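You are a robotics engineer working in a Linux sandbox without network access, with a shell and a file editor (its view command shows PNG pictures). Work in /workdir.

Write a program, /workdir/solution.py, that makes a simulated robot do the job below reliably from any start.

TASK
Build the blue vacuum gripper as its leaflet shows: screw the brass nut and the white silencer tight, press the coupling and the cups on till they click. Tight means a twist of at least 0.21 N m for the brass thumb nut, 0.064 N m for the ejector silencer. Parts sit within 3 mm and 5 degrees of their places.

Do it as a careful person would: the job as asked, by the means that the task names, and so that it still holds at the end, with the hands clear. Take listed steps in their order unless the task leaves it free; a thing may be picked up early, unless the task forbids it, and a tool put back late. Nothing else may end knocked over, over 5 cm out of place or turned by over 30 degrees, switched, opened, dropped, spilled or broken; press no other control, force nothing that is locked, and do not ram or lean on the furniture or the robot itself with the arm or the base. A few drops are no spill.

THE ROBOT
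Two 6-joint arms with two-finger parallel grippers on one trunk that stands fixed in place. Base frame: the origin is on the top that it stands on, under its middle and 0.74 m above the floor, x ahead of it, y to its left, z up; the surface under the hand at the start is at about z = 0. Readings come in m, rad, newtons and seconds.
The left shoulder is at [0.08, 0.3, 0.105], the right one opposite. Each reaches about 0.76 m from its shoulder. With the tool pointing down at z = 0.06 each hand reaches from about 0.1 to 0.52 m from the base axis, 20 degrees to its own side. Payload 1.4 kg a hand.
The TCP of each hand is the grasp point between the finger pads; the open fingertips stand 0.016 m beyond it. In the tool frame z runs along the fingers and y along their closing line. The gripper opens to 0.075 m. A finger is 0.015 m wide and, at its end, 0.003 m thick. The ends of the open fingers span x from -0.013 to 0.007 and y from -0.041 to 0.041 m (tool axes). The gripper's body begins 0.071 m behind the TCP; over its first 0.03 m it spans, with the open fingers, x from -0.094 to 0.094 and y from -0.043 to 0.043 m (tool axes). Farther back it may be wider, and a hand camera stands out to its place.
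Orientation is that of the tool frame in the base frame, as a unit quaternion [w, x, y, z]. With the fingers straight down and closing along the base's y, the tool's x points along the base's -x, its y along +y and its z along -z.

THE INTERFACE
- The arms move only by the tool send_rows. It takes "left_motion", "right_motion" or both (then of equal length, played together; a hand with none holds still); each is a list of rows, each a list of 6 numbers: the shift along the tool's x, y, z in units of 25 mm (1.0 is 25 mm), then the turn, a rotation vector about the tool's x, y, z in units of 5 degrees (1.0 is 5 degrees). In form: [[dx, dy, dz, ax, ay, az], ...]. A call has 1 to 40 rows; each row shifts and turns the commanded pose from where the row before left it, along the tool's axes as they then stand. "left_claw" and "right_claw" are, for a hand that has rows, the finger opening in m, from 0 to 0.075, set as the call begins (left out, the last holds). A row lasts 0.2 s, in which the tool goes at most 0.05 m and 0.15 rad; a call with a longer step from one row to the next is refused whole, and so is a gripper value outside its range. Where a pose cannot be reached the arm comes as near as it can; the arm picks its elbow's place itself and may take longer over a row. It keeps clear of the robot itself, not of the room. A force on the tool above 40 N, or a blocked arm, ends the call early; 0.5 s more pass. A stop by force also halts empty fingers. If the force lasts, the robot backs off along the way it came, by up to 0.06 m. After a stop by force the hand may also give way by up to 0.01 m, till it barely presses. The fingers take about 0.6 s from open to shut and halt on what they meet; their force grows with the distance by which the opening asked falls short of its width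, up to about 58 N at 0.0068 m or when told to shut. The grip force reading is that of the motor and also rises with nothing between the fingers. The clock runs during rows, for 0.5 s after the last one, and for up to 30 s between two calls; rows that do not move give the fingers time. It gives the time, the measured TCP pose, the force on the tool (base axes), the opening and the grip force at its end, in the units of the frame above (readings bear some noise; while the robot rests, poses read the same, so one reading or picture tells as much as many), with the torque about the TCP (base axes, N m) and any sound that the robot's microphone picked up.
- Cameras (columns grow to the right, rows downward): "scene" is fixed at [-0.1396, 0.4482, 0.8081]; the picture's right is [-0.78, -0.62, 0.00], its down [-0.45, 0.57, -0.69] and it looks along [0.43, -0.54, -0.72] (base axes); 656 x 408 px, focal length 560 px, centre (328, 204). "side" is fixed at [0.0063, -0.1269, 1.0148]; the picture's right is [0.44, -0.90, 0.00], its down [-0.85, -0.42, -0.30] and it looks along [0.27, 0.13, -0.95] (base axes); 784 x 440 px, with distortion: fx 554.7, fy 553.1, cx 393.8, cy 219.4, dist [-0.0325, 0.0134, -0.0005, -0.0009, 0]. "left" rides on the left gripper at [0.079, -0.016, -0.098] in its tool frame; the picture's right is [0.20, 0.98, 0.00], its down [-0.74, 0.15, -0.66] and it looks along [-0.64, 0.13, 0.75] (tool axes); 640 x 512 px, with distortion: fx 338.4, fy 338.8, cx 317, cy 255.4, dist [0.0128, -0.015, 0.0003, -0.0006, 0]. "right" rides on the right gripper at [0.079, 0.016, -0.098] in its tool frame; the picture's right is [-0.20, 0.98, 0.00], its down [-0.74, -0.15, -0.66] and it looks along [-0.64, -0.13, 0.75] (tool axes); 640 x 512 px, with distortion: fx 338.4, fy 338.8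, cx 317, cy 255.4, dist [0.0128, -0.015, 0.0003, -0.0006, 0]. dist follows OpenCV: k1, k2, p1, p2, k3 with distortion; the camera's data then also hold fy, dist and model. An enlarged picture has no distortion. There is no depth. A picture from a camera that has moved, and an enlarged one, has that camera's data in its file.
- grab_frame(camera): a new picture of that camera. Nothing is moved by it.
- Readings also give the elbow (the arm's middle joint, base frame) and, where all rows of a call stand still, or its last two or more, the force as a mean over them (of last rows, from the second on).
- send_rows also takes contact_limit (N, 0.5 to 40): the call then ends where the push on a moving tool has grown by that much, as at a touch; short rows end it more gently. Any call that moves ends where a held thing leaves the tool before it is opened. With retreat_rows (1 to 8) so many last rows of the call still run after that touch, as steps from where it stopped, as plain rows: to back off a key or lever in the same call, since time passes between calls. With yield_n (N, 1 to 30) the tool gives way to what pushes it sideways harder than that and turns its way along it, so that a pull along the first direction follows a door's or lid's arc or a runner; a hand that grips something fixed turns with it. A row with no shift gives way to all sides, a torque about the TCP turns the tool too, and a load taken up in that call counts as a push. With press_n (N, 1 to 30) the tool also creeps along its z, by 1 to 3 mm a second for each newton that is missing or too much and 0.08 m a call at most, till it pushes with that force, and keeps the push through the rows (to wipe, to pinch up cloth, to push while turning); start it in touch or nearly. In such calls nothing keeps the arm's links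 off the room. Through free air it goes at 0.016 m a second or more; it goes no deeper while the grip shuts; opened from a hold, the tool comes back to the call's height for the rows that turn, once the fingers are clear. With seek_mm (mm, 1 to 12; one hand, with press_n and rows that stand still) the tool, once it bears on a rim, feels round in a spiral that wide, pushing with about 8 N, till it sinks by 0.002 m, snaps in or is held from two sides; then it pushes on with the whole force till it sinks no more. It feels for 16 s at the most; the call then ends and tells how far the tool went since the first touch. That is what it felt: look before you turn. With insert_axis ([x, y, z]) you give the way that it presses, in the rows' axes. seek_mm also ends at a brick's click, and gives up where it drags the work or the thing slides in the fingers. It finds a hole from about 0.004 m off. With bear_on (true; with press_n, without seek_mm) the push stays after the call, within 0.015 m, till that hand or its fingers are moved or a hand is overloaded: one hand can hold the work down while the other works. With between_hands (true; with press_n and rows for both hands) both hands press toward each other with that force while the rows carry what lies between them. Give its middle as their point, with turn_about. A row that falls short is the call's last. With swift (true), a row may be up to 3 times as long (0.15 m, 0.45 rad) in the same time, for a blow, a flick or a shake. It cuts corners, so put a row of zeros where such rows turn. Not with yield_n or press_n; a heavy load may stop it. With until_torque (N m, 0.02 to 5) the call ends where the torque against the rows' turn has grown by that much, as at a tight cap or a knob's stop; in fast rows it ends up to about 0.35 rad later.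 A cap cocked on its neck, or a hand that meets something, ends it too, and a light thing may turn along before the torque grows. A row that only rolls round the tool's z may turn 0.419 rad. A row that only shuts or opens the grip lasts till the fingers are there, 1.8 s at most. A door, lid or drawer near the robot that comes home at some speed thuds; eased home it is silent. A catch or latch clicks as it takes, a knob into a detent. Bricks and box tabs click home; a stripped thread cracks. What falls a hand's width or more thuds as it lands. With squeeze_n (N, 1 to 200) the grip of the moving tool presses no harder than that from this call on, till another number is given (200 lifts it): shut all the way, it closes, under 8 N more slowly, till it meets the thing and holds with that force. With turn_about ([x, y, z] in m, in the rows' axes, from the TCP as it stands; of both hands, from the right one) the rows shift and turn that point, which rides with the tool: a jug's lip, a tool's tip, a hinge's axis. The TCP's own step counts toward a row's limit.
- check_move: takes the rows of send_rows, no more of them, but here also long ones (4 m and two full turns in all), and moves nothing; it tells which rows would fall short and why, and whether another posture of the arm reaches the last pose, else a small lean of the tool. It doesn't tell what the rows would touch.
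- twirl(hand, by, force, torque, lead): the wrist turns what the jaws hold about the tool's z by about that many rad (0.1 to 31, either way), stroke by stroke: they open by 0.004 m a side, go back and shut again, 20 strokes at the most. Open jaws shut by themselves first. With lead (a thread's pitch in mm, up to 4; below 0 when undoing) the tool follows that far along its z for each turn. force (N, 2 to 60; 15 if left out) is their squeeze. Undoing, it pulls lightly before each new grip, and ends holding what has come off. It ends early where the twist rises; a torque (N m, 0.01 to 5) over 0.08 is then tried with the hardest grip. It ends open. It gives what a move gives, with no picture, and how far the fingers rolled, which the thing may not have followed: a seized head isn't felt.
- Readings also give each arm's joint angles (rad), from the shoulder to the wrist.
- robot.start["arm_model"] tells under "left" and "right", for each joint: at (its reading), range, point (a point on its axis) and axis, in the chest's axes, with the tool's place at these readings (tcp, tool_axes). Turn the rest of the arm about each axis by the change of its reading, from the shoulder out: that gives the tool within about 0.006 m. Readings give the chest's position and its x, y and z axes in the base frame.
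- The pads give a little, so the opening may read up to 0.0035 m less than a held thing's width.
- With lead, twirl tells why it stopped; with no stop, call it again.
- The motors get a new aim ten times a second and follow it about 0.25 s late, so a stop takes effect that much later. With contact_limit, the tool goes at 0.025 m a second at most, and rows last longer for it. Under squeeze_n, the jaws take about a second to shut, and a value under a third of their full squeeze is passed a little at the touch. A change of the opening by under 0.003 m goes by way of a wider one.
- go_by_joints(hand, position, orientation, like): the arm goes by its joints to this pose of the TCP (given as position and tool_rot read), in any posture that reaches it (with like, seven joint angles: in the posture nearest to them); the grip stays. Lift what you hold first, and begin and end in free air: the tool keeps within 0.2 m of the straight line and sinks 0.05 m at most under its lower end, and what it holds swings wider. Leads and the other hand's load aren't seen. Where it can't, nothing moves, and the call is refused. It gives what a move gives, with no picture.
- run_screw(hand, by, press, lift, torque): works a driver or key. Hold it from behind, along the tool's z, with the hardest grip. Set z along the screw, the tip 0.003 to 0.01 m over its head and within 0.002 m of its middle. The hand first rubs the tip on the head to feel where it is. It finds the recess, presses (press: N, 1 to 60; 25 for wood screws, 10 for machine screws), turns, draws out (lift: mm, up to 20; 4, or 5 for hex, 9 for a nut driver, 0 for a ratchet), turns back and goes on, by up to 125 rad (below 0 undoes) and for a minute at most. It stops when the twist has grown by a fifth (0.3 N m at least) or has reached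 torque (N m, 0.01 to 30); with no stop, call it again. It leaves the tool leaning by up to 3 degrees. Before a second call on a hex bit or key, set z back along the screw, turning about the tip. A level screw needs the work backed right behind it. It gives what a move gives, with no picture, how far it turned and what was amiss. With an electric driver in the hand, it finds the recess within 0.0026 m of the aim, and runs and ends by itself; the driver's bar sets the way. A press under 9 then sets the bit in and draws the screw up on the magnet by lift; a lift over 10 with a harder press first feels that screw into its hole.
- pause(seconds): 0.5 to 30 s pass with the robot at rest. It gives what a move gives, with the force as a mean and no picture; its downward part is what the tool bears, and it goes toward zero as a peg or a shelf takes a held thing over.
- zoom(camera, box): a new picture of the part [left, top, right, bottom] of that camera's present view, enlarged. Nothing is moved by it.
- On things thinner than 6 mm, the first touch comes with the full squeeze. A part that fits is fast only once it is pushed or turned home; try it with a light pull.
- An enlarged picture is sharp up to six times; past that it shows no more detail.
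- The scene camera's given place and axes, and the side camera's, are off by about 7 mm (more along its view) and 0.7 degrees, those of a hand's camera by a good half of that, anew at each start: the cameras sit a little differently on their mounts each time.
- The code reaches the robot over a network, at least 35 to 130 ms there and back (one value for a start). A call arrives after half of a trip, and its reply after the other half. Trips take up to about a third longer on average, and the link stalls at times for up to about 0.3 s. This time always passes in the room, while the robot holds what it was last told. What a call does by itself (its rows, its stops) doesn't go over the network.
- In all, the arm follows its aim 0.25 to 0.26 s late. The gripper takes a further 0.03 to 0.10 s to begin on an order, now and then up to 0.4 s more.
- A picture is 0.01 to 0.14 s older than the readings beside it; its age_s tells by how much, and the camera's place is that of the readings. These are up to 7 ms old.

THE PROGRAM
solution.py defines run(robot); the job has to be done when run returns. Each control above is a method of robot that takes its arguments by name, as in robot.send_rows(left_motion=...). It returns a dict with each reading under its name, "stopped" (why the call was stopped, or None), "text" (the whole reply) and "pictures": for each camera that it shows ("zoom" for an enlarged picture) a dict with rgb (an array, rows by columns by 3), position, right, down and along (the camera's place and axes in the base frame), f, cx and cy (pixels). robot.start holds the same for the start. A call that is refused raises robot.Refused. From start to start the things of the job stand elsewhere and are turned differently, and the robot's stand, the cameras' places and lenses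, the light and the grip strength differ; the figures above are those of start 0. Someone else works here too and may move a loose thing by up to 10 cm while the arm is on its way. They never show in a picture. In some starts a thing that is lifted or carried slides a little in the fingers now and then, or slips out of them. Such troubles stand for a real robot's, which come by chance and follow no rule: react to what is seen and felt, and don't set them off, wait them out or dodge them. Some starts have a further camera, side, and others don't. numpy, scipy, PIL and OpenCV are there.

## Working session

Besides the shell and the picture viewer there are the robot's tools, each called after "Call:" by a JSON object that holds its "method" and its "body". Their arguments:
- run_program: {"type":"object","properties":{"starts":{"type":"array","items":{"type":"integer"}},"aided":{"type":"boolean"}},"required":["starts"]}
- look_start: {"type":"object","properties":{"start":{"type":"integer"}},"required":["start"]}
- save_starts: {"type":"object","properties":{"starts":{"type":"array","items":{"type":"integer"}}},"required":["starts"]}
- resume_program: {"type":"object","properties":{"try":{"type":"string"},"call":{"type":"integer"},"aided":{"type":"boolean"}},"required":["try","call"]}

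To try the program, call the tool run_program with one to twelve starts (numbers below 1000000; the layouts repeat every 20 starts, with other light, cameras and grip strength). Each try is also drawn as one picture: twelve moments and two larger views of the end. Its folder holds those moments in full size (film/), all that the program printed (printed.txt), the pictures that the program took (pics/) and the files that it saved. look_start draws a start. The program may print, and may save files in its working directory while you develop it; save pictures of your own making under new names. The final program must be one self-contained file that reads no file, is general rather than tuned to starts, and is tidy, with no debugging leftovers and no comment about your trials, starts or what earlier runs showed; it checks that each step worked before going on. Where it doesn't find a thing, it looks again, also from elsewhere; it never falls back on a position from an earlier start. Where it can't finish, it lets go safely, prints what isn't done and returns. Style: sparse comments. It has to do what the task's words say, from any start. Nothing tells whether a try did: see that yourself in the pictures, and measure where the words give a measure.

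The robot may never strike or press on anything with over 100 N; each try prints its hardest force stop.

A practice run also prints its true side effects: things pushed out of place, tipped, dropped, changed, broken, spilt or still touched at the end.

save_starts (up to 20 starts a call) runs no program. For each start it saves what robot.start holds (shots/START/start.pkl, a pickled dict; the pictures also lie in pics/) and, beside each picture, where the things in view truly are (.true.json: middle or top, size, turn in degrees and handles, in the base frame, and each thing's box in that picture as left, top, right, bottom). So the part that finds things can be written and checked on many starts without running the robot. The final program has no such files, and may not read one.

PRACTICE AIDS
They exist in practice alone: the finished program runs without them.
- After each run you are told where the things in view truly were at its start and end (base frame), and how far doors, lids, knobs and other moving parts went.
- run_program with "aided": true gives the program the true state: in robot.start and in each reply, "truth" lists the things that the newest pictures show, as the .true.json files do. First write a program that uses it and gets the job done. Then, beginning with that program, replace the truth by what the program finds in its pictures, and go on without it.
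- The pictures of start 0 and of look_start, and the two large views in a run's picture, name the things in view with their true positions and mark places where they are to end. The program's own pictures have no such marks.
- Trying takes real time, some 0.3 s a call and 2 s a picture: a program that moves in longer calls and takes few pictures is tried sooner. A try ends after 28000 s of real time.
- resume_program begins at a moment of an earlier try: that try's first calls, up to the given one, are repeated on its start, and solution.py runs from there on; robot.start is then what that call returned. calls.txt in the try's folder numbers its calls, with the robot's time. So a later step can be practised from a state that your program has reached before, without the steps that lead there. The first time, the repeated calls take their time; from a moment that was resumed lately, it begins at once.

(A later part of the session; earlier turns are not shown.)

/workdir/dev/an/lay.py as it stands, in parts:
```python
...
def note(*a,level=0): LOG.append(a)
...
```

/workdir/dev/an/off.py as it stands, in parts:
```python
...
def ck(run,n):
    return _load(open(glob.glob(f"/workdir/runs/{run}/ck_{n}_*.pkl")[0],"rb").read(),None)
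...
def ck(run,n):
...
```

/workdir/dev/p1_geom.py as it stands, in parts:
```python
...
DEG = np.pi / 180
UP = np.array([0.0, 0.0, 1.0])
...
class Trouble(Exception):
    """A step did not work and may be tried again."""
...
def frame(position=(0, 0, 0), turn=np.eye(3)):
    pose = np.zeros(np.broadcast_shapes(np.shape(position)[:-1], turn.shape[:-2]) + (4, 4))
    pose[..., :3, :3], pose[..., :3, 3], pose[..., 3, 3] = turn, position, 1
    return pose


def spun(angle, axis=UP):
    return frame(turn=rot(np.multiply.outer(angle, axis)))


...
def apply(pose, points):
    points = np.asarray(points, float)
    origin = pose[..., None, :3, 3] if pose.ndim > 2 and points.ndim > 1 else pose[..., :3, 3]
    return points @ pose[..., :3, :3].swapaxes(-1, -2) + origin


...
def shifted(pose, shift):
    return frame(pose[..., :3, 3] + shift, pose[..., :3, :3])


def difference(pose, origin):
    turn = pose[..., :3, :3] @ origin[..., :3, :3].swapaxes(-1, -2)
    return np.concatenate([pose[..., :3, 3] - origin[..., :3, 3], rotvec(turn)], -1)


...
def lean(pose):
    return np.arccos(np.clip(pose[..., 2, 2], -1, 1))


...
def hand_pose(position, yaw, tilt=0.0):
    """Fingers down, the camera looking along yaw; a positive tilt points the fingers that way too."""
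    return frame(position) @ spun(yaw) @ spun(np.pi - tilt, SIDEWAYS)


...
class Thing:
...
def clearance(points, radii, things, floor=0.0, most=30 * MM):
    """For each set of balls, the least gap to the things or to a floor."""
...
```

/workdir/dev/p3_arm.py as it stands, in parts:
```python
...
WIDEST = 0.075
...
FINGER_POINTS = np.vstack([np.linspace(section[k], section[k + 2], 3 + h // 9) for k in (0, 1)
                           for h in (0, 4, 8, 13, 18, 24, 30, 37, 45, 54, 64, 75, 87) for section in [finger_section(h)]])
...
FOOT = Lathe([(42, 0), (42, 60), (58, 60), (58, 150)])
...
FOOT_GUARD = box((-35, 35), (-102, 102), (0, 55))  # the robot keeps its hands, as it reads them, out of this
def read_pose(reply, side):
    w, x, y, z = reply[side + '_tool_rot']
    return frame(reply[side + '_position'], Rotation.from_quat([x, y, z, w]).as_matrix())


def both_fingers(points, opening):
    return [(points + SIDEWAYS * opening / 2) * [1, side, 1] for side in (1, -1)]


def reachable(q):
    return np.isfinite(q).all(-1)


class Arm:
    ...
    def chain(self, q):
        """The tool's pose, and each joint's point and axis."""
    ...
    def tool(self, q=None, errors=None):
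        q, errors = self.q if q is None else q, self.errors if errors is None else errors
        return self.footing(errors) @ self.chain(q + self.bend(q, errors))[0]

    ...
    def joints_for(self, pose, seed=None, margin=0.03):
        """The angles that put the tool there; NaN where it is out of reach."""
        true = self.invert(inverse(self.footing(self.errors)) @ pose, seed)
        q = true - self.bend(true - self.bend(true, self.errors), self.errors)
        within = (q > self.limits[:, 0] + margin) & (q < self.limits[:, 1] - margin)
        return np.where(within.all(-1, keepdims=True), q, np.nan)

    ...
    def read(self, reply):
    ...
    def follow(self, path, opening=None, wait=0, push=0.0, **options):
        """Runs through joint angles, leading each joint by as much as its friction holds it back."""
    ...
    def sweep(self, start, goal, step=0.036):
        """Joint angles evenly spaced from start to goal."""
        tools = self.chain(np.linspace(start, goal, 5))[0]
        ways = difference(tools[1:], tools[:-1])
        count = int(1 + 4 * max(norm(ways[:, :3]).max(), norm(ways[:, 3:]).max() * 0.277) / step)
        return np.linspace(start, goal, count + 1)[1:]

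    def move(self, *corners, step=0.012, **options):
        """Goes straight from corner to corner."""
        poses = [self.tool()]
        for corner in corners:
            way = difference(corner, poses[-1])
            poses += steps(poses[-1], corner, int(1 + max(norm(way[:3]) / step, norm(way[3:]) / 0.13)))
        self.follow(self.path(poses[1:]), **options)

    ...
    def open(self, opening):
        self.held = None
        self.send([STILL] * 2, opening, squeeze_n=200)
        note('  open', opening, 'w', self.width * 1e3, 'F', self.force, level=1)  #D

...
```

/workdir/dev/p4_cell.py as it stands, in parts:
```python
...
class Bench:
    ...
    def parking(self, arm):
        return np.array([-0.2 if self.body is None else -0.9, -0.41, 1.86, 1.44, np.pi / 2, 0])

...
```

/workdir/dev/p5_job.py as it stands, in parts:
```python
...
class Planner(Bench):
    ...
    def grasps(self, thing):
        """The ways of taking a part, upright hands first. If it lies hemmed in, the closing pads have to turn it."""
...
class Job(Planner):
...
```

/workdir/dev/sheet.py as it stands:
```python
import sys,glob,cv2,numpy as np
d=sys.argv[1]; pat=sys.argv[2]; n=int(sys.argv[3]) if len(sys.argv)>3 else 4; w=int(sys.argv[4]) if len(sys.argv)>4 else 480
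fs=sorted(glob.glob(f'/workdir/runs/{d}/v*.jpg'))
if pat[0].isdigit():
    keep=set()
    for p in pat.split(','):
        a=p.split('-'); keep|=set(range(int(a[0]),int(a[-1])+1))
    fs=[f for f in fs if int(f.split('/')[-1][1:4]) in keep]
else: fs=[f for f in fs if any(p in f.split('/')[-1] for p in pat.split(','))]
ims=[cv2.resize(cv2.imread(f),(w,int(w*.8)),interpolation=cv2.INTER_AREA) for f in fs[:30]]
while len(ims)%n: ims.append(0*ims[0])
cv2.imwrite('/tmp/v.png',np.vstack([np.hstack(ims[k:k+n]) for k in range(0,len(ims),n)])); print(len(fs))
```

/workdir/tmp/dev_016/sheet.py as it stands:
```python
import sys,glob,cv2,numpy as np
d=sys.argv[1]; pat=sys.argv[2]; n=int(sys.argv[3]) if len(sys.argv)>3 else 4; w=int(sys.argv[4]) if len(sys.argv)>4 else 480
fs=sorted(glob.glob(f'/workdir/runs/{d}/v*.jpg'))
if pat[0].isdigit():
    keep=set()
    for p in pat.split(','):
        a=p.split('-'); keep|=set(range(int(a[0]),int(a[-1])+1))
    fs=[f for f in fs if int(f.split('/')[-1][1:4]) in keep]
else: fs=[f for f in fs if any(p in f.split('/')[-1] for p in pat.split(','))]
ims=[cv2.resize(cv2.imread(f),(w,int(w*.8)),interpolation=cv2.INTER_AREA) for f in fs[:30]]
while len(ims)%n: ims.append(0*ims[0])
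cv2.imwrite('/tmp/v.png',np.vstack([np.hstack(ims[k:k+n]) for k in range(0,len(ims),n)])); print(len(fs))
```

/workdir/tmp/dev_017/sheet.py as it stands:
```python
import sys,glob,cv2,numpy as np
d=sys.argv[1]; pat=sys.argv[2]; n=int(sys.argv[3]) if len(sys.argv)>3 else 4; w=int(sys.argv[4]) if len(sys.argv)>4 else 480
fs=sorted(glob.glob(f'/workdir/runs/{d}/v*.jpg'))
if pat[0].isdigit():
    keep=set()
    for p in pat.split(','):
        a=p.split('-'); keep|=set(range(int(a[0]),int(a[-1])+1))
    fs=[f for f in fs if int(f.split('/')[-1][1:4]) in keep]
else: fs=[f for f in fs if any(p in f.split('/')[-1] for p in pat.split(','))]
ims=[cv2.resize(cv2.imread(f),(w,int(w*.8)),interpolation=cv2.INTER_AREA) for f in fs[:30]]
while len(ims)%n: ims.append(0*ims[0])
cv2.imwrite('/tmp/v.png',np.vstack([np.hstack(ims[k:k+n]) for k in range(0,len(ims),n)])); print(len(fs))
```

```bash
cd /workdir && sed -n '/^\[752 #385\] PLAN/,/#447/p' runs/023_start41/log.txt | grep -v blob | head -60 | cut -c1-200; ls runs/023_start41 | grep -E 'fitted.jpg' | tail -3; python dev/sheet.py 023_start41 $(ls runs/023_start41 | grep -E 'fitted.jpg' | tail -1 | cut -c2-4 | awk '{print $1-7"-"$1}') 4 480
```

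```text
[752 #385] PLAN cup direct [320.3 242.1  12. ]mm left 3.9 tilt 10 None
  [752 #385] travel right 1 [ 158.9 -426.2  192.9]mm
  [757 #386]   moved 18 [-1.6  0.2  0.6 -7.1  6.2 -5.7] F [ 1.5 -1.7  1.3] M [-0.05 -0.05 -0.09] w 36.4 None
  [757 #386] travel left 2 [319.8 242.8  51.4]mm
  [761 #387]   moved 16 [ 0.6  0.3  1.6 -3.7 -6.2  3.4] F [-2.5  1.2 -1. ] M [-0.01 -0.04  0.08] w 40 None
  [763 #388]   moved 2 [ 0.8  0.   1.8 -2.1 -5.4 -4. ] F [-0.3  0.1  1.5] M [0.   0.07 0.06] w 40 None
[763 #389] part cup [np.float64(0.95), np.float64(0.11)] 115 [319.8 243.4   3.7]mm [-0.5  1.4  3.7 -2.3 -4.8 -0. ]
[763 #390] observe left 219 ['rac0', 'cup0']
  [765 #391]   moved 2 [-1.1 -0.6  0.8 -1.2  2.4 -2.5] F [-2.5  0.6  0.6] M [-0.01  0.05  0.  ] w 40 None
  [768 #392]   eased [ 0.8 -0.5 -0.1 -0.5 -1.6 -1.5] F [-1.6 -0.1 -0.1] e [-0.9 -1.8  1.6  1.9  0.2  0.6] None
[768 #392] in tool [ 0.8 -0.5 -0.2  0.9  1.2 -1.7]
  [770 #393]   shut 28 w 24.5 23.3 F [-20. 160.  30.]mm
  [771 #394]   moved 3 [-1.1  0.3  0.1  1.4  6.4  0.6] F [-0.3  0.1 -3.1] M [-0.01 -0.05  0.  ] w 24.5 None
[771 #395] held cup [np.float64(0.94)] 91 [ 4.7 -1.2 27.6]mm [-0.2 -1.2  0.1 52.9 -3.7 -9.4] axis [-170.9   53.7]
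  [771 #395] travel left 2 [358.8 -10.3 114.4]mm
  [773 #396]   moved 2 [-0.76 -1.13  0.78  0.93  0.05  1.39] F [-0.5 -1.2 -2.5] M [-0.03 -0.07  0.02] w 24.5 None
  [776 #397]   moved 12 [ 2.4 -1.8  0.5 -7.  -4.7 -4.1] F [-4.   4.6 -2.6] M [-0.02 -0.01 -0.03] w 24.5 None
[776 #398] held cup [np.float64(0.76)] 73 [ 4.1 -1.1 28.4]mm [-0.6  0.1  0.8 -2.4 -4.4  0.2] axis [-166.6   51.3]
[776 #398] body left 0.96 23 [-0.2  1.2 -0.2 -2.1  2.7 -4. ]
[776 #398] align cup [  3.7  -1.9  14.8  -6.2 -10.1  -4.2]
  [779 #399]   eased [-0.2  0.9 -4.6  6.8  2.5  0.2] F [-0.1  0.3 -0.4] e [ -0.2   0.7 -20.1  12.7  -3.   -0. ] None
[779 #400] held cup [np.float64(0.71)] 68 [ 4.  -1.  28.5]mm [-0.1  0.   0.1 -2.6 -0.6  0.4] axis [-166.1   48.7]
[779 #400] body left 1 23 [-0.1  1.  -0.1 -2.2  2.8 -4.1]
[779 #400] align cup [-0.3  1.4  7.1  7.7  2.2 -0.1]
  [783 #401]   eased [ 1.1  0.4  1.4  2.4 -3.7 -0.4] F [ 3.8 -5.1  1.9] e [ 0.7 -2.6 10.  -6.4 -4.2  1.6] None
[783 #401] peck cup [0. 0. 0.]mm miss [1.2 0.5 1.4]mm F [ 3.8 -5.1  1.9] 
  [784 #402]   eased [ 1.4  0.9 -0.8  4.3 -2.1  3.7] F [ 2.2 -1.5  4.8] e [ 2.1 27.3 20.4 -7.2 -3.3 -0. ] None
[784 #402] press 6 [ 1.5  1.  -0.8]mm F [ 2.2 -1.5  4.8] snap
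  [786 #403]   eased [-0.3 -0.5  0.7  2.3  1.7  0.2] F [ 1.4 -0.3 -0.1] e [-1.4 -5.3 11.6 -9.3 -0.6 -1.5] None
  [787 #404]   open 0.036 w 35.6 F [ 2.3 -2.2  0.9]
  [788 #405]   moved 3 [ 0.   1.6  4.8 -5.5 -5.8  1.5] F [-5.5  6.1 -3.5] M [-0.03 -0.06 -0.04] w 35.6 None
[788 #406] body left 0.86 24 [ 0.3  2.5  0.1 -1.9  1.2 -1.1]
[788 #406] INSPECT cup [0.14 0.14 0.07 0.16] 15 height -0.187 was 0
[788 #407] body left 0.89 24 [ 0.   2.1 -0.  -1.5  1.3 -1.5]
[788 #407] INSPECT cup [0.08 0.15 0.07 0.17] 9 height 0.265 was 0
[788 #407] TROUBLE the cup did not stay in its place
[788 #407] MARK cup
  [788 #407] travel left 1 [222.4  24.7 197.3]mm
  [793 #408]   moved 6 [2.3 1.7 0.2 5.3 1.8 1.3] F [ 2.2 -2.5  2.1] M [ 0.03 -0.02  0.04] w 74.5 None
[793 #409] observe left 510 ['rac0']
  [793 #409] travel left 1 [163.9 430.  197.1]mm
  [799 #410]   moved 17 [ 0.  -1.9 -1.5 -3.6 -4.4  9.2] F [ 1.2 -0.3 -0.2] M [ 0.08 -0.02  0.03] w 74.5 None
  [799 #410] travel right 1 [ 369.  -217.   199.2]mm
  [802 #411]   moved 11 [0.1 3.5 1.  3.2 5.5 6.9] F [-4.  -1.2 -2.8] M [-0.02  0.01 -0.01] w 74.7 None
[802 #412] observe right 379 ['rac0']
  [802 #412] travel right 1 [179.9 -92.6 197. ]mm
  [806 #413]   moved 8 [-0.9 -1.9 -0.4 -0.  -7.1  0. ] F [1.8 2.1 2. ] M [0.03 0.01 0.07] w 74.7 None
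[806 #414] observe right 287 ['rac0']
  [806 #414] travel right 1 [ 158.9 -426.2  192.9]mm
  [810 #415]   moved 13 [-0.1  2.  -0.9 -4.1 -0.9 -5. ] F [ 1.9 -0.1 -0.9] M [-0.07 -0.02 -0.08] w 74.7 None
  [810 #415] travel left 1 [ 63.8 141.4 141. ]mm
  [815 #416]   moved 16 [-7.3  1.  -0.1  6.4 17.  -7.5] F [ 1.7 -0.5  0.9] M [ 0.06  0.01 -0.04] w 74.5 None
[815 #417] observe left 225 ['rac0']
  [815 #417] travel left 1 [163.9 430.  197.1]mm
  [820 #418]   moved 16 [ 0.4  2.1  1.2  3.6 -5.4  4.1] F [ 0.8 -1.8 -1.9] M [0.04 0.   0.06] w 74.5 None
  [820 #418] travel right 1 [ 214.6 -340.9  142.2]mm
  [822 #419]   moved 5 [-2.9 -0.9 -0.3  1.4  8.6  8.9] F [-0.2 -0.6  1.6] M [0.01 0.02 0.02] w 74.7 None
[822 #420] observe right 191 ['rac0']
  [822 #420] travel right 1 [ 158.9 -426.2  192.9]mm
  [825 #421]   moved 5 [ 0.4  0.1 -0.8 -7.4 -1.1 -7.6] F [ 1.2  1.9 -2.7] M [ 0.    0.   -0.06] w 74.7 None
v136_fitted.jpg
v145_fitted.jpg
v147_fitted.jpg
8
```

View /tmp/v.png

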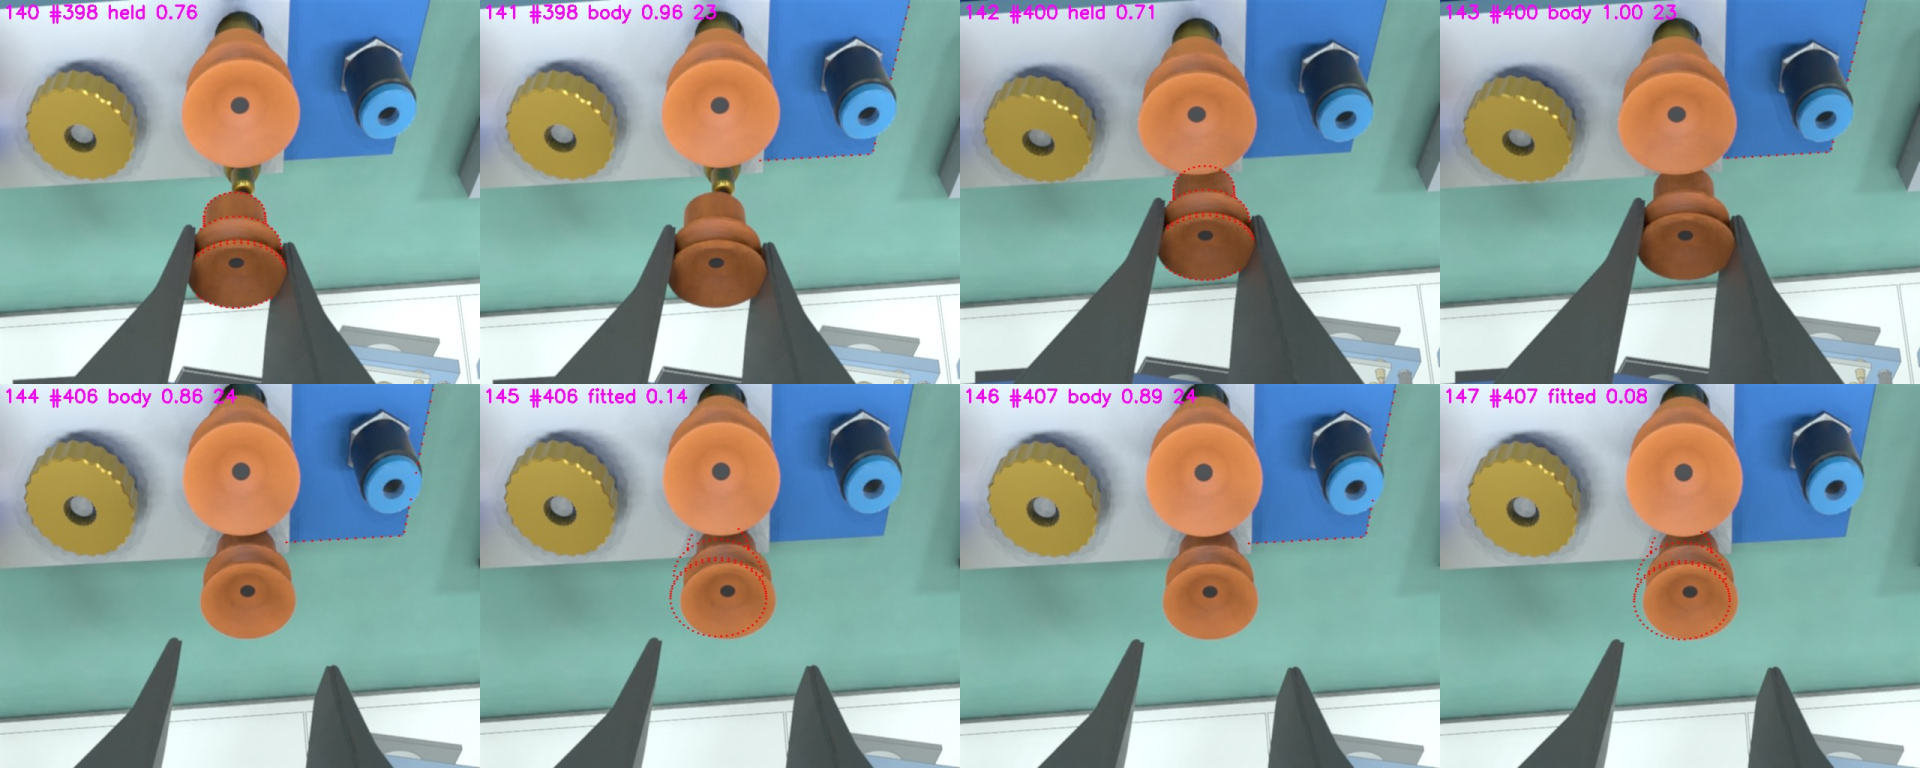

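```bash
cd /workdir && sed -n '/^\[505 #253\] PLAN/,/#271/p' runs/023_start52/log.txt | grep -v blob | head -60 | cut -c1-200; grep -E 'out of reach' runs/023_start52/texts.txt | cut -c1-400; cat > /tmp/a3.py <<'EOF'
exec(open('/workdir/dev/an/off.py').read())
np.set_printoptions(precision=2,suppress=True,linewidth=200)
j=ck('023_start52',253)
for a in j.arms: a.motor=j.parking(a)
th=[t for t in j.loose if t.name=='silencer'][0]
arm=j.arms[0]; print(arm.errors*1e3)
for p in j.grasps(th):
    a=p.arm; q=a.joints_for(p.grasp); B=j.arms[0].points[0]*[1,1,0]
    t=a.chain(q)[0]
    print(a.side,round(p.cost,1),'tilt',round(180-lean(p.grasp)/DEG),'xaxis',p.grasp[:3,0],'z',p.grasp[:3,2],'q',q, 'nom-true',(t-p.grasp)[:3,3]*1e3)
    fp=apply(t,np.vstack(both_fingers(FINGER_POINTS,p.opening)))
    print('    finger guard',clearance(fp,0,[Thing('g',FOOT_GUARD,frame(B))],-1,.1)*1e3,'foot',clearance(fp,0,[Thing('g',FOOT,frame(B))],-1,.1)*1e3,'cam',(apply(t,[.086,.016*a.inward,-.106])-B)*1e3)
EOF
python /tmp/a3.py
```

```text
[505 #253] PLAN silencer shifting [ 109.1 -230.9   14.5]mm right 6.4 tilt 20 [190.3 -49.5   0. ]mm
  [505 #253] travel right 2 [ 112.9 -230.9   56.3]mm
  [509 #254]   moved 1 [ 0.8  0.9 -0.3  6.5 -6.9 -1.1] F [-2.2 -2.1 -0.8] M [ 0.04 -0.05  0.03] w 31.1 None
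  [511 #255]   moved 8 [ 2.9 -0.2  3.7 -3.6 -5.5  1.2] F [1.8 1.6 1.7] M [-0.06  0.03  0.02] w 31.1 None
[511 #256] part silencer [np.float64(0.81), np.float64(0.44)] 120 [ 108.2 -231.9   -0. ]mm [-0.9 -1.  -0.  -1.   3.8  0. ]
[511 #257] observe right 86 ['rac0', 'cup0', 'cup0', 'cup0', 'cou0', 'cup0', 'sil0', 'ste99']
  [516 #258]   eased [  2.5   0.    3.1 -18.9   8.6  11.8] F [-2.8 -1.2 -0.7] e [-11.6 -22.   25.1 -18.1 -13.2  -4.3] None
[516 #259] TROUBLE the right arm fell short of its aim
[516 #259] MARK silencer
[516 #259] PLAN silencer shifting [ 108.3 -231.9   14.5]mm left 9.6 tilt 43 [190.3 -49.5   0. ]mm
  [516 #259] travel right 1 [ 161.7 -435.6  196.3]mm
  [522 #260]   moved 9 [ -2.1  -0.9   3.  -13.1   0.8  -8.6] F [ 0.6  1.2 -2.3] M [-0.03 -0.05 -0.04] w 31.1 None
  [522 #260] travel left 2 [ 113.1 -229.1   55.8]mm
  [529 #261]   moved 33 [ -1.2  -4.6   9.5 -22.1 -12.7  -4.4] F [-2.5  3.5 -0.5] M [ 0.04 -0.08  0.03] w 30.9 None
[530 #262] TROUBLE the left arm fell short of its aim
[530 #262] MARK silencer
[530 #262] PLAN silencer shifting [ 108.3 -231.9   14.5]mm right 12.5 tilt 43 [190.3 -49.5   0. ]mm
  [530 #262] travel left 2 [158.1 440.8 200.2]mm
  [541 #263]   moved 34 [ -1.4  -0.1  11.2  28.  -12.1  10.8] F [ 1.3 -0.5  2.6] M [ 0.03 -0.03 -0.02] w 30.9 None
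  [542 #264]   moved 2 [-0.8 -0.3  0.9 -0.2  2.9 -6.7] F [-0.7 -0.1  1.3] M [-0.05  0.04 -0.01] w 30.9 None
  [542 #264] travel right 2 [ 114.9 -231.9   54.8]mm
  [543 #265]   moved 1 [-0.1  1.1  0.5 -5.8 -5.1 -0.8] F [-1.7 -1.  -1.3] M [ 0.01 -0.04  0.05] w 31.1 None
  [547 #266]   moved 12 [  5.3  -0.1   1.1   8.  -12.1 -15.5] F [ 2.  -0.1  0.6] M [-0.03  0.04  0.09] w 31.1 None
[547 #267] part silencer [np.float64(0.82), np.float64(0.45)] 117 [ 107.3 -231.4    0.2]mm [-0.9  0.5  0.2  1.2  4.  -0. ]
[547 #268] observe right 79 ['rac0', 'cup0', 'cup0', 'cup0', 'cou0', 'cup0', 'sil0', 'ste99']
  [554 #269]   eased [  4.1  -0.7   1.3 -16.7  -2.    4.9] F [-1.5 -0.2 -0.7] e [ -1.2  -9.7  20.3 -12.1 -14.7  -8.4] None
[555 #270] TROUBLE the right arm fell short of its aim
[555 #270] MARK silencer
[555 #270] TROUBLE no hand can take the silencer
[555 #270] MARK silencer
  [555 #270] travel right 1 [ 197.4 -220.5  143.4]mm
  [561 #271]   moved 14 [ 1.3  1.1 -2.1 -2.8  4.6  3.6] F [ 0.5 -0.5 -1.6] M [ 0.06 -0.03 -0.02] w 75 None
#258 send_rows {'right_motion': 9} right hand out of reach, approached as far as the arm can: row 2 (row 2: the arm would meet the robot's body; short by 0.006 m and 0.052 rad) | right joints allow a turn about the tool's z of: [0.0, 0.0]
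#259 send_rows {'right_motion': 3} right hand out of reach, approached as far as the arm can: row 1 (row 1: the arm would meet the robot's body; short by 0.011 m and 0.017 rad) | right joints allow a turn about the tool's z of: [0.0, 0.0]
#262 send_rows {'left_motion': 2, 'left_claw': 0.0312} left hand out of reach, approached as far as the arm can: row 1 (row 1: the arm would meet the robot's body; short by 0.008 m and 0.0 rad) | left joints allow a turn about the tool's z of: [0.698, -0.349]
#266 send_rows {'right_motion': 14, 'right_claw': 0.0312} right hand out of reach, approached as far as the arm can: row 13 (row 13: the arm would meet the robot's body; short by 0.005 m and 0.035 rad) | right joints allow a turn about the tool's z of: [0.0, -0.175]
#270 send_rows {'right_motion': 3} right hand out of reach, approached as far as the arm can: row 1 (row 1: the arm would meet the robot's body; short by 0.01 m and 0.017 rad) | right joints allow a turn about the tool's z of: [0.0, 0.0]
[  7.26  -6.11   6.46 -26.94   2.61  -8.28   0.52   1.56  -0.51  -3.43  -6.32   0.45   8.53   2.76  -2.83  -5.14  -4.73   1.74]
right 3.9 tilt 20 xaxis [-0.94  0.    0.34] z [-0.34  0.   -0.94] q [ 0.41 -0.15  2.5   1.15  1.42  0.4 ] nom-true [ 0.1  -1.14  1.82]
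    finger guard 4.973723402634439 foot 10.252225106329188 cam [ 13.73  85.8  159.53]
right 4.4 tilt 30 xaxis [-0.87  0.    0.5 ] z [-0.5   0.   -0.87] q [0.36 0.05 2.43 1.19 1.38 0.32] nom-true [ 0.73 -0.63  3.23]
    finger guard 4.988687161269933 foot 16.436837173176208 cam [ 39.11  86.   165.05]
right 4.7 tilt 37 xaxis [-0.8  0.   0.6] z [-0.6  0.  -0.8] q [0.33 0.19 2.38 1.22 1.36 0.28] nom-true [ 1.39 -0.3   4.14]
    finger guard 5.391495744323905 foot 20.44599629249717 cam [ 57.3   86.12 166.23]
left 6.2 tilt 37 xaxis [-0.69 -0.4   0.6 ] z [-0.52 -0.3  -0.8 ] q [1.19 0.98 1.   1.09 0.91 1.71] nom-true [7.56 6.72 5.89]
    finger guard 4.3756404412989 foot 37.220811011651584 cam [ 67.83  61.95 167.93]
right 4.9 tilt 43 xaxis [-0.73  0.    0.68] z [-0.68  0.   -0.73] q [0.32 0.31 2.34 1.26 1.34 0.24] nom-true [ 2.07 -0.03  4.83]
    finger guard 5.980517592728648 foot 23.289451308967042 cam [ 72.94  86.23 165.45]
left 6.5 tilt 43 xaxis [-0.63 -0.37  0.68] z [-0.59 -0.34 -0.73] q [1.17 0.99 1.05 1.02 0.81 1.7 ] nom-true [7.74 6.03 5.99]
    finger guard 4.412371418642202 foot 36.75583676438756 cam [ 81.11  68.8  166.94]
left 5.6 tilt 43 xaxis [ 0.63  0.37 -0.68] z [-0.59 -0.34 -0.73] q [ 1.29  0.96  0.86  1.13  0.83 -1.27] nom-true [9.87 6.18 4.77]
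    finger guard 6.0555427879568215 foot 23.002187446705882 cam [175.45 156.26  48.81]
```

```bash
cd /workdir && cat dev/build.py; cat > dev/x3.py <<'EOF'


def build(self):
    import pickle, re
    for arm in self.arms:
        arm.move(hand_pose(arm.tool()[:3, 3] * [0.65, 1, 0] + 0.14 * UP, 0.0), step=0.036, opening=WIDEST)
    self.body = frame([0.34, 0, 0.044])
    for arm in self.arms:
        q = self.parking(arm); arm.follow(arm.sweep(arm.q, q), wait=1)
    arm, out, rng = self.arms[0], [], np.random.default_rng(0)
    B = arm.points[0] * [1, 1, 0]
    def probe(path):
        rows, last = [], arm.chain(arm.aim)[0]
        for goal in arm.chain(path)[0]:
            step = difference(goal, last)
            rows.append(np.r_[step[:3] @ last[:3, :3] / 0.025, step[3:] @ last[:3, :3] / (5 * DEG)].tolist()); last = goal
        r = arm.robot.check_move(right_motion=rows)
        m = re.search(r'row (\d+): ([^;]*);', r['text'])
        return (int(m.group(1)) - 1, m.group(2)) if m else (None, '')
    for opening, N in ((0.028, 420), (0.044, 130)):
        arm.follow(arm.sweep(arm.q, np.array([0.3, 0.1, 1.7, 1.3, np.pi / 2, 0])), opening, wait=5)
        n = 0
        while n < N:
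            if n % 3:
                y = rng.uniform(-0.125, 0.125); way = np.array([1., 0, 0]); p = B + [0.02, y, rng.uniform(0.012, 0.06)]
                yaw = np.pi + rng.normal(0, 0.5) if rng.random() < 0.7 else rng.uniform(-np.pi, np.pi)
            else:
                s = rng.choice([-1, 1]); way = np.array([0, s, 0.]); p = B + [rng.uniform(-0.04, 0.06), s * 0.085, rng.uniform(0.012, 0.06)]
                yaw = rng.uniform(-np.pi, np.pi)
            pose = hand_pose(p, yaw, rng.uniform(-0.7, 0.75) * (rng.random() < 0.8)) @ spun(rng.uniform(-0.3, 0.3) * (rng.random() < 0.3), np.array([1., 0, 0]))
            d = np.linspace(0.12, 0, 25)
            q = arm.joints_for(shifted(pose, np.outer(d, way)))
            if not reachable(q[:14]).all(): continue
            m = np.argmin(np.r_[reachable(q), False])
            try:
                k, why = probe(np.r_[np.linspace(arm.aim, q[0], 15)[1:], q[:m]])
                if k is None or k <= 14 or 'body' not in why: continue
                k -= 14
                fine = np.linspace(q[k - 1], q[k], 11)
                k2, why = probe(np.r_[np.linspace(arm.aim, q[0], 15)[1:], q[:k - 1:3], fine])
            except Exception as e: note('refused', e); continue
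            if k2 is None: continue
            k2 -= 14 + len(q[:k - 1:3])
            if k2 < 1: continue
            out.append((arm.width, fine[k2 - 1], fine[k2], way, arm.chain(arm.aim)[0], read_pose(arm.reply, 'right'))); n += 1
    pickle.dump(out, open('guard2.pkl', 'wb'))
    raise Trouble('mapped')
Job.build = build
EOF
python dev/build.py x3
```

```text
import sys,re,glob,base64,zlib
args=sys.argv[1:]
parts=['p1_geom','p2_vision','p3_arm','p4_cell','p5_job']
s=''.join(open(f'/workdir/dev/{p}.py').read() for p in parts+[a for a in args if a!='final' and ':' not in a])
if 'final' in args: s=''.join(l for l in s.splitlines(True) if not l.rstrip().endswith('#D'))
else: s+=open('/workdir/dev/debug.py').read()
for a in args:
    if ':' in a:
        run,n=a.split(':'); f=glob.glob(f'/workdir/runs/{run}/ck_{n}_*.pkl')[0]
        s+=f'_RESUME = ({n}, {base64.b85encode(zlib.compress(open(f,"rb").read()))!r})\n'
compile(s,'solution.py','exec')
open('/workdir/solution.py','w').write(s); print(len(s.splitlines()),'lines',len(s))
2057 lines 104411
```

Call:
{"method": "run_program", "body": {"starts": [12]}}

```text
start 12: the program ran to its end; ended at 217 s after 4407 calls; force stops 0; side effects: none; picture: runs/024_start12/film.png
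truly, at the start (base frame, m): cup stem middle [0.373, -0.016, 0.024], turned 98.0 degrees; cup stem middle [0.412, 0.17, 0.024], turned -172.0 degrees; cup stem middle [0.305, -0.19, 0.024], turned -108.0 degrees; cup stem middle [0.179, 0.192, 0.024], turned -154.0 degrees; clamp plate middle [0.294, -0.286, 0.005], turned -95.0 degrees; brass thumb nut middle [0.129, -0.143, 0.008], turned -22.0 degrees; ejector silencer middle [0.11, -0.23, 0.015], turned 153.0 degrees; hose coupling middle [0.165, 0.009, 0.012], turned 138.0 degrees; suction cup middle [0.224, 0.121, 0.012], turned -16.0 degrees; suction cup middle [0.158, -0.083, 0.012], turned -129.0 degrees; suction cup middle [0.359, -0.273, 0.012], turned 75.0 degrees; suction cup middle [0.374, -0.124, 0.012], turned 179.0 degrees; inlet filter middle [0.415, 0.33, 0.02], turned -90.0 degrees; blue pump head middle [0.31, 0.32, 0.013], turned -90.0 degrees; pump diaphragm middle [0.418, 0.405, 0.007], turned -90.0 degrees; valve plate middle [0.31, 0.408, 0.005], turned -90.0 degrees
truly, at the end (base frame, m): cup stem middle [0.373, -0.016, 0.024], turned 98.0 degrees; cup stem middle [0.412, 0.17, 0.024], turned -172.0 degrees; cup stem middle [0.305, -0.19, 0.024], turned -108.0 degrees; cup stem middle [0.179, 0.192, 0.024], turned -154.0 degrees; clamp plate middle [0.294, -0.286, 0.005], turned -95.0 degrees; brass thumb nut middle [0.129, -0.143, 0.008], turned -22.0 degrees; ejector silencer middle [0.11, -0.23, 0.015], turned 153.0 degrees; hose coupling middle [0.165, 0.009, 0.012], turned 138.0 degrees; suction cup middle [0.224, 0.121, 0.012], turned -16.0 degrees; suction cup middle [0.158, -0.083, 0.012], turned -129.0 degrees; suction cup middle [0.359, -0.273, 0.012], turned 75.0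 degrees; suction cup middle [0.374, -0.124, 0.012], turned 179.0 degrees; green lens middle [0.12, -0.455, 0.028], turned -90.0 degrees; black thumb nut middle [0.185, 0.465, 0.008], turned -90.0 degrees; top cover middle [0.16, -0.555, 0.008], turned -90.0 degrees; red bulb middle [0.03, -0.455, 0.014], turned -90.0 degrees
Stopped: mapped.
Not fitted: 4 x stem, 1 x plate, 1 x nut, 1 x silencer, 1 x coupling, 4 x cup.
```

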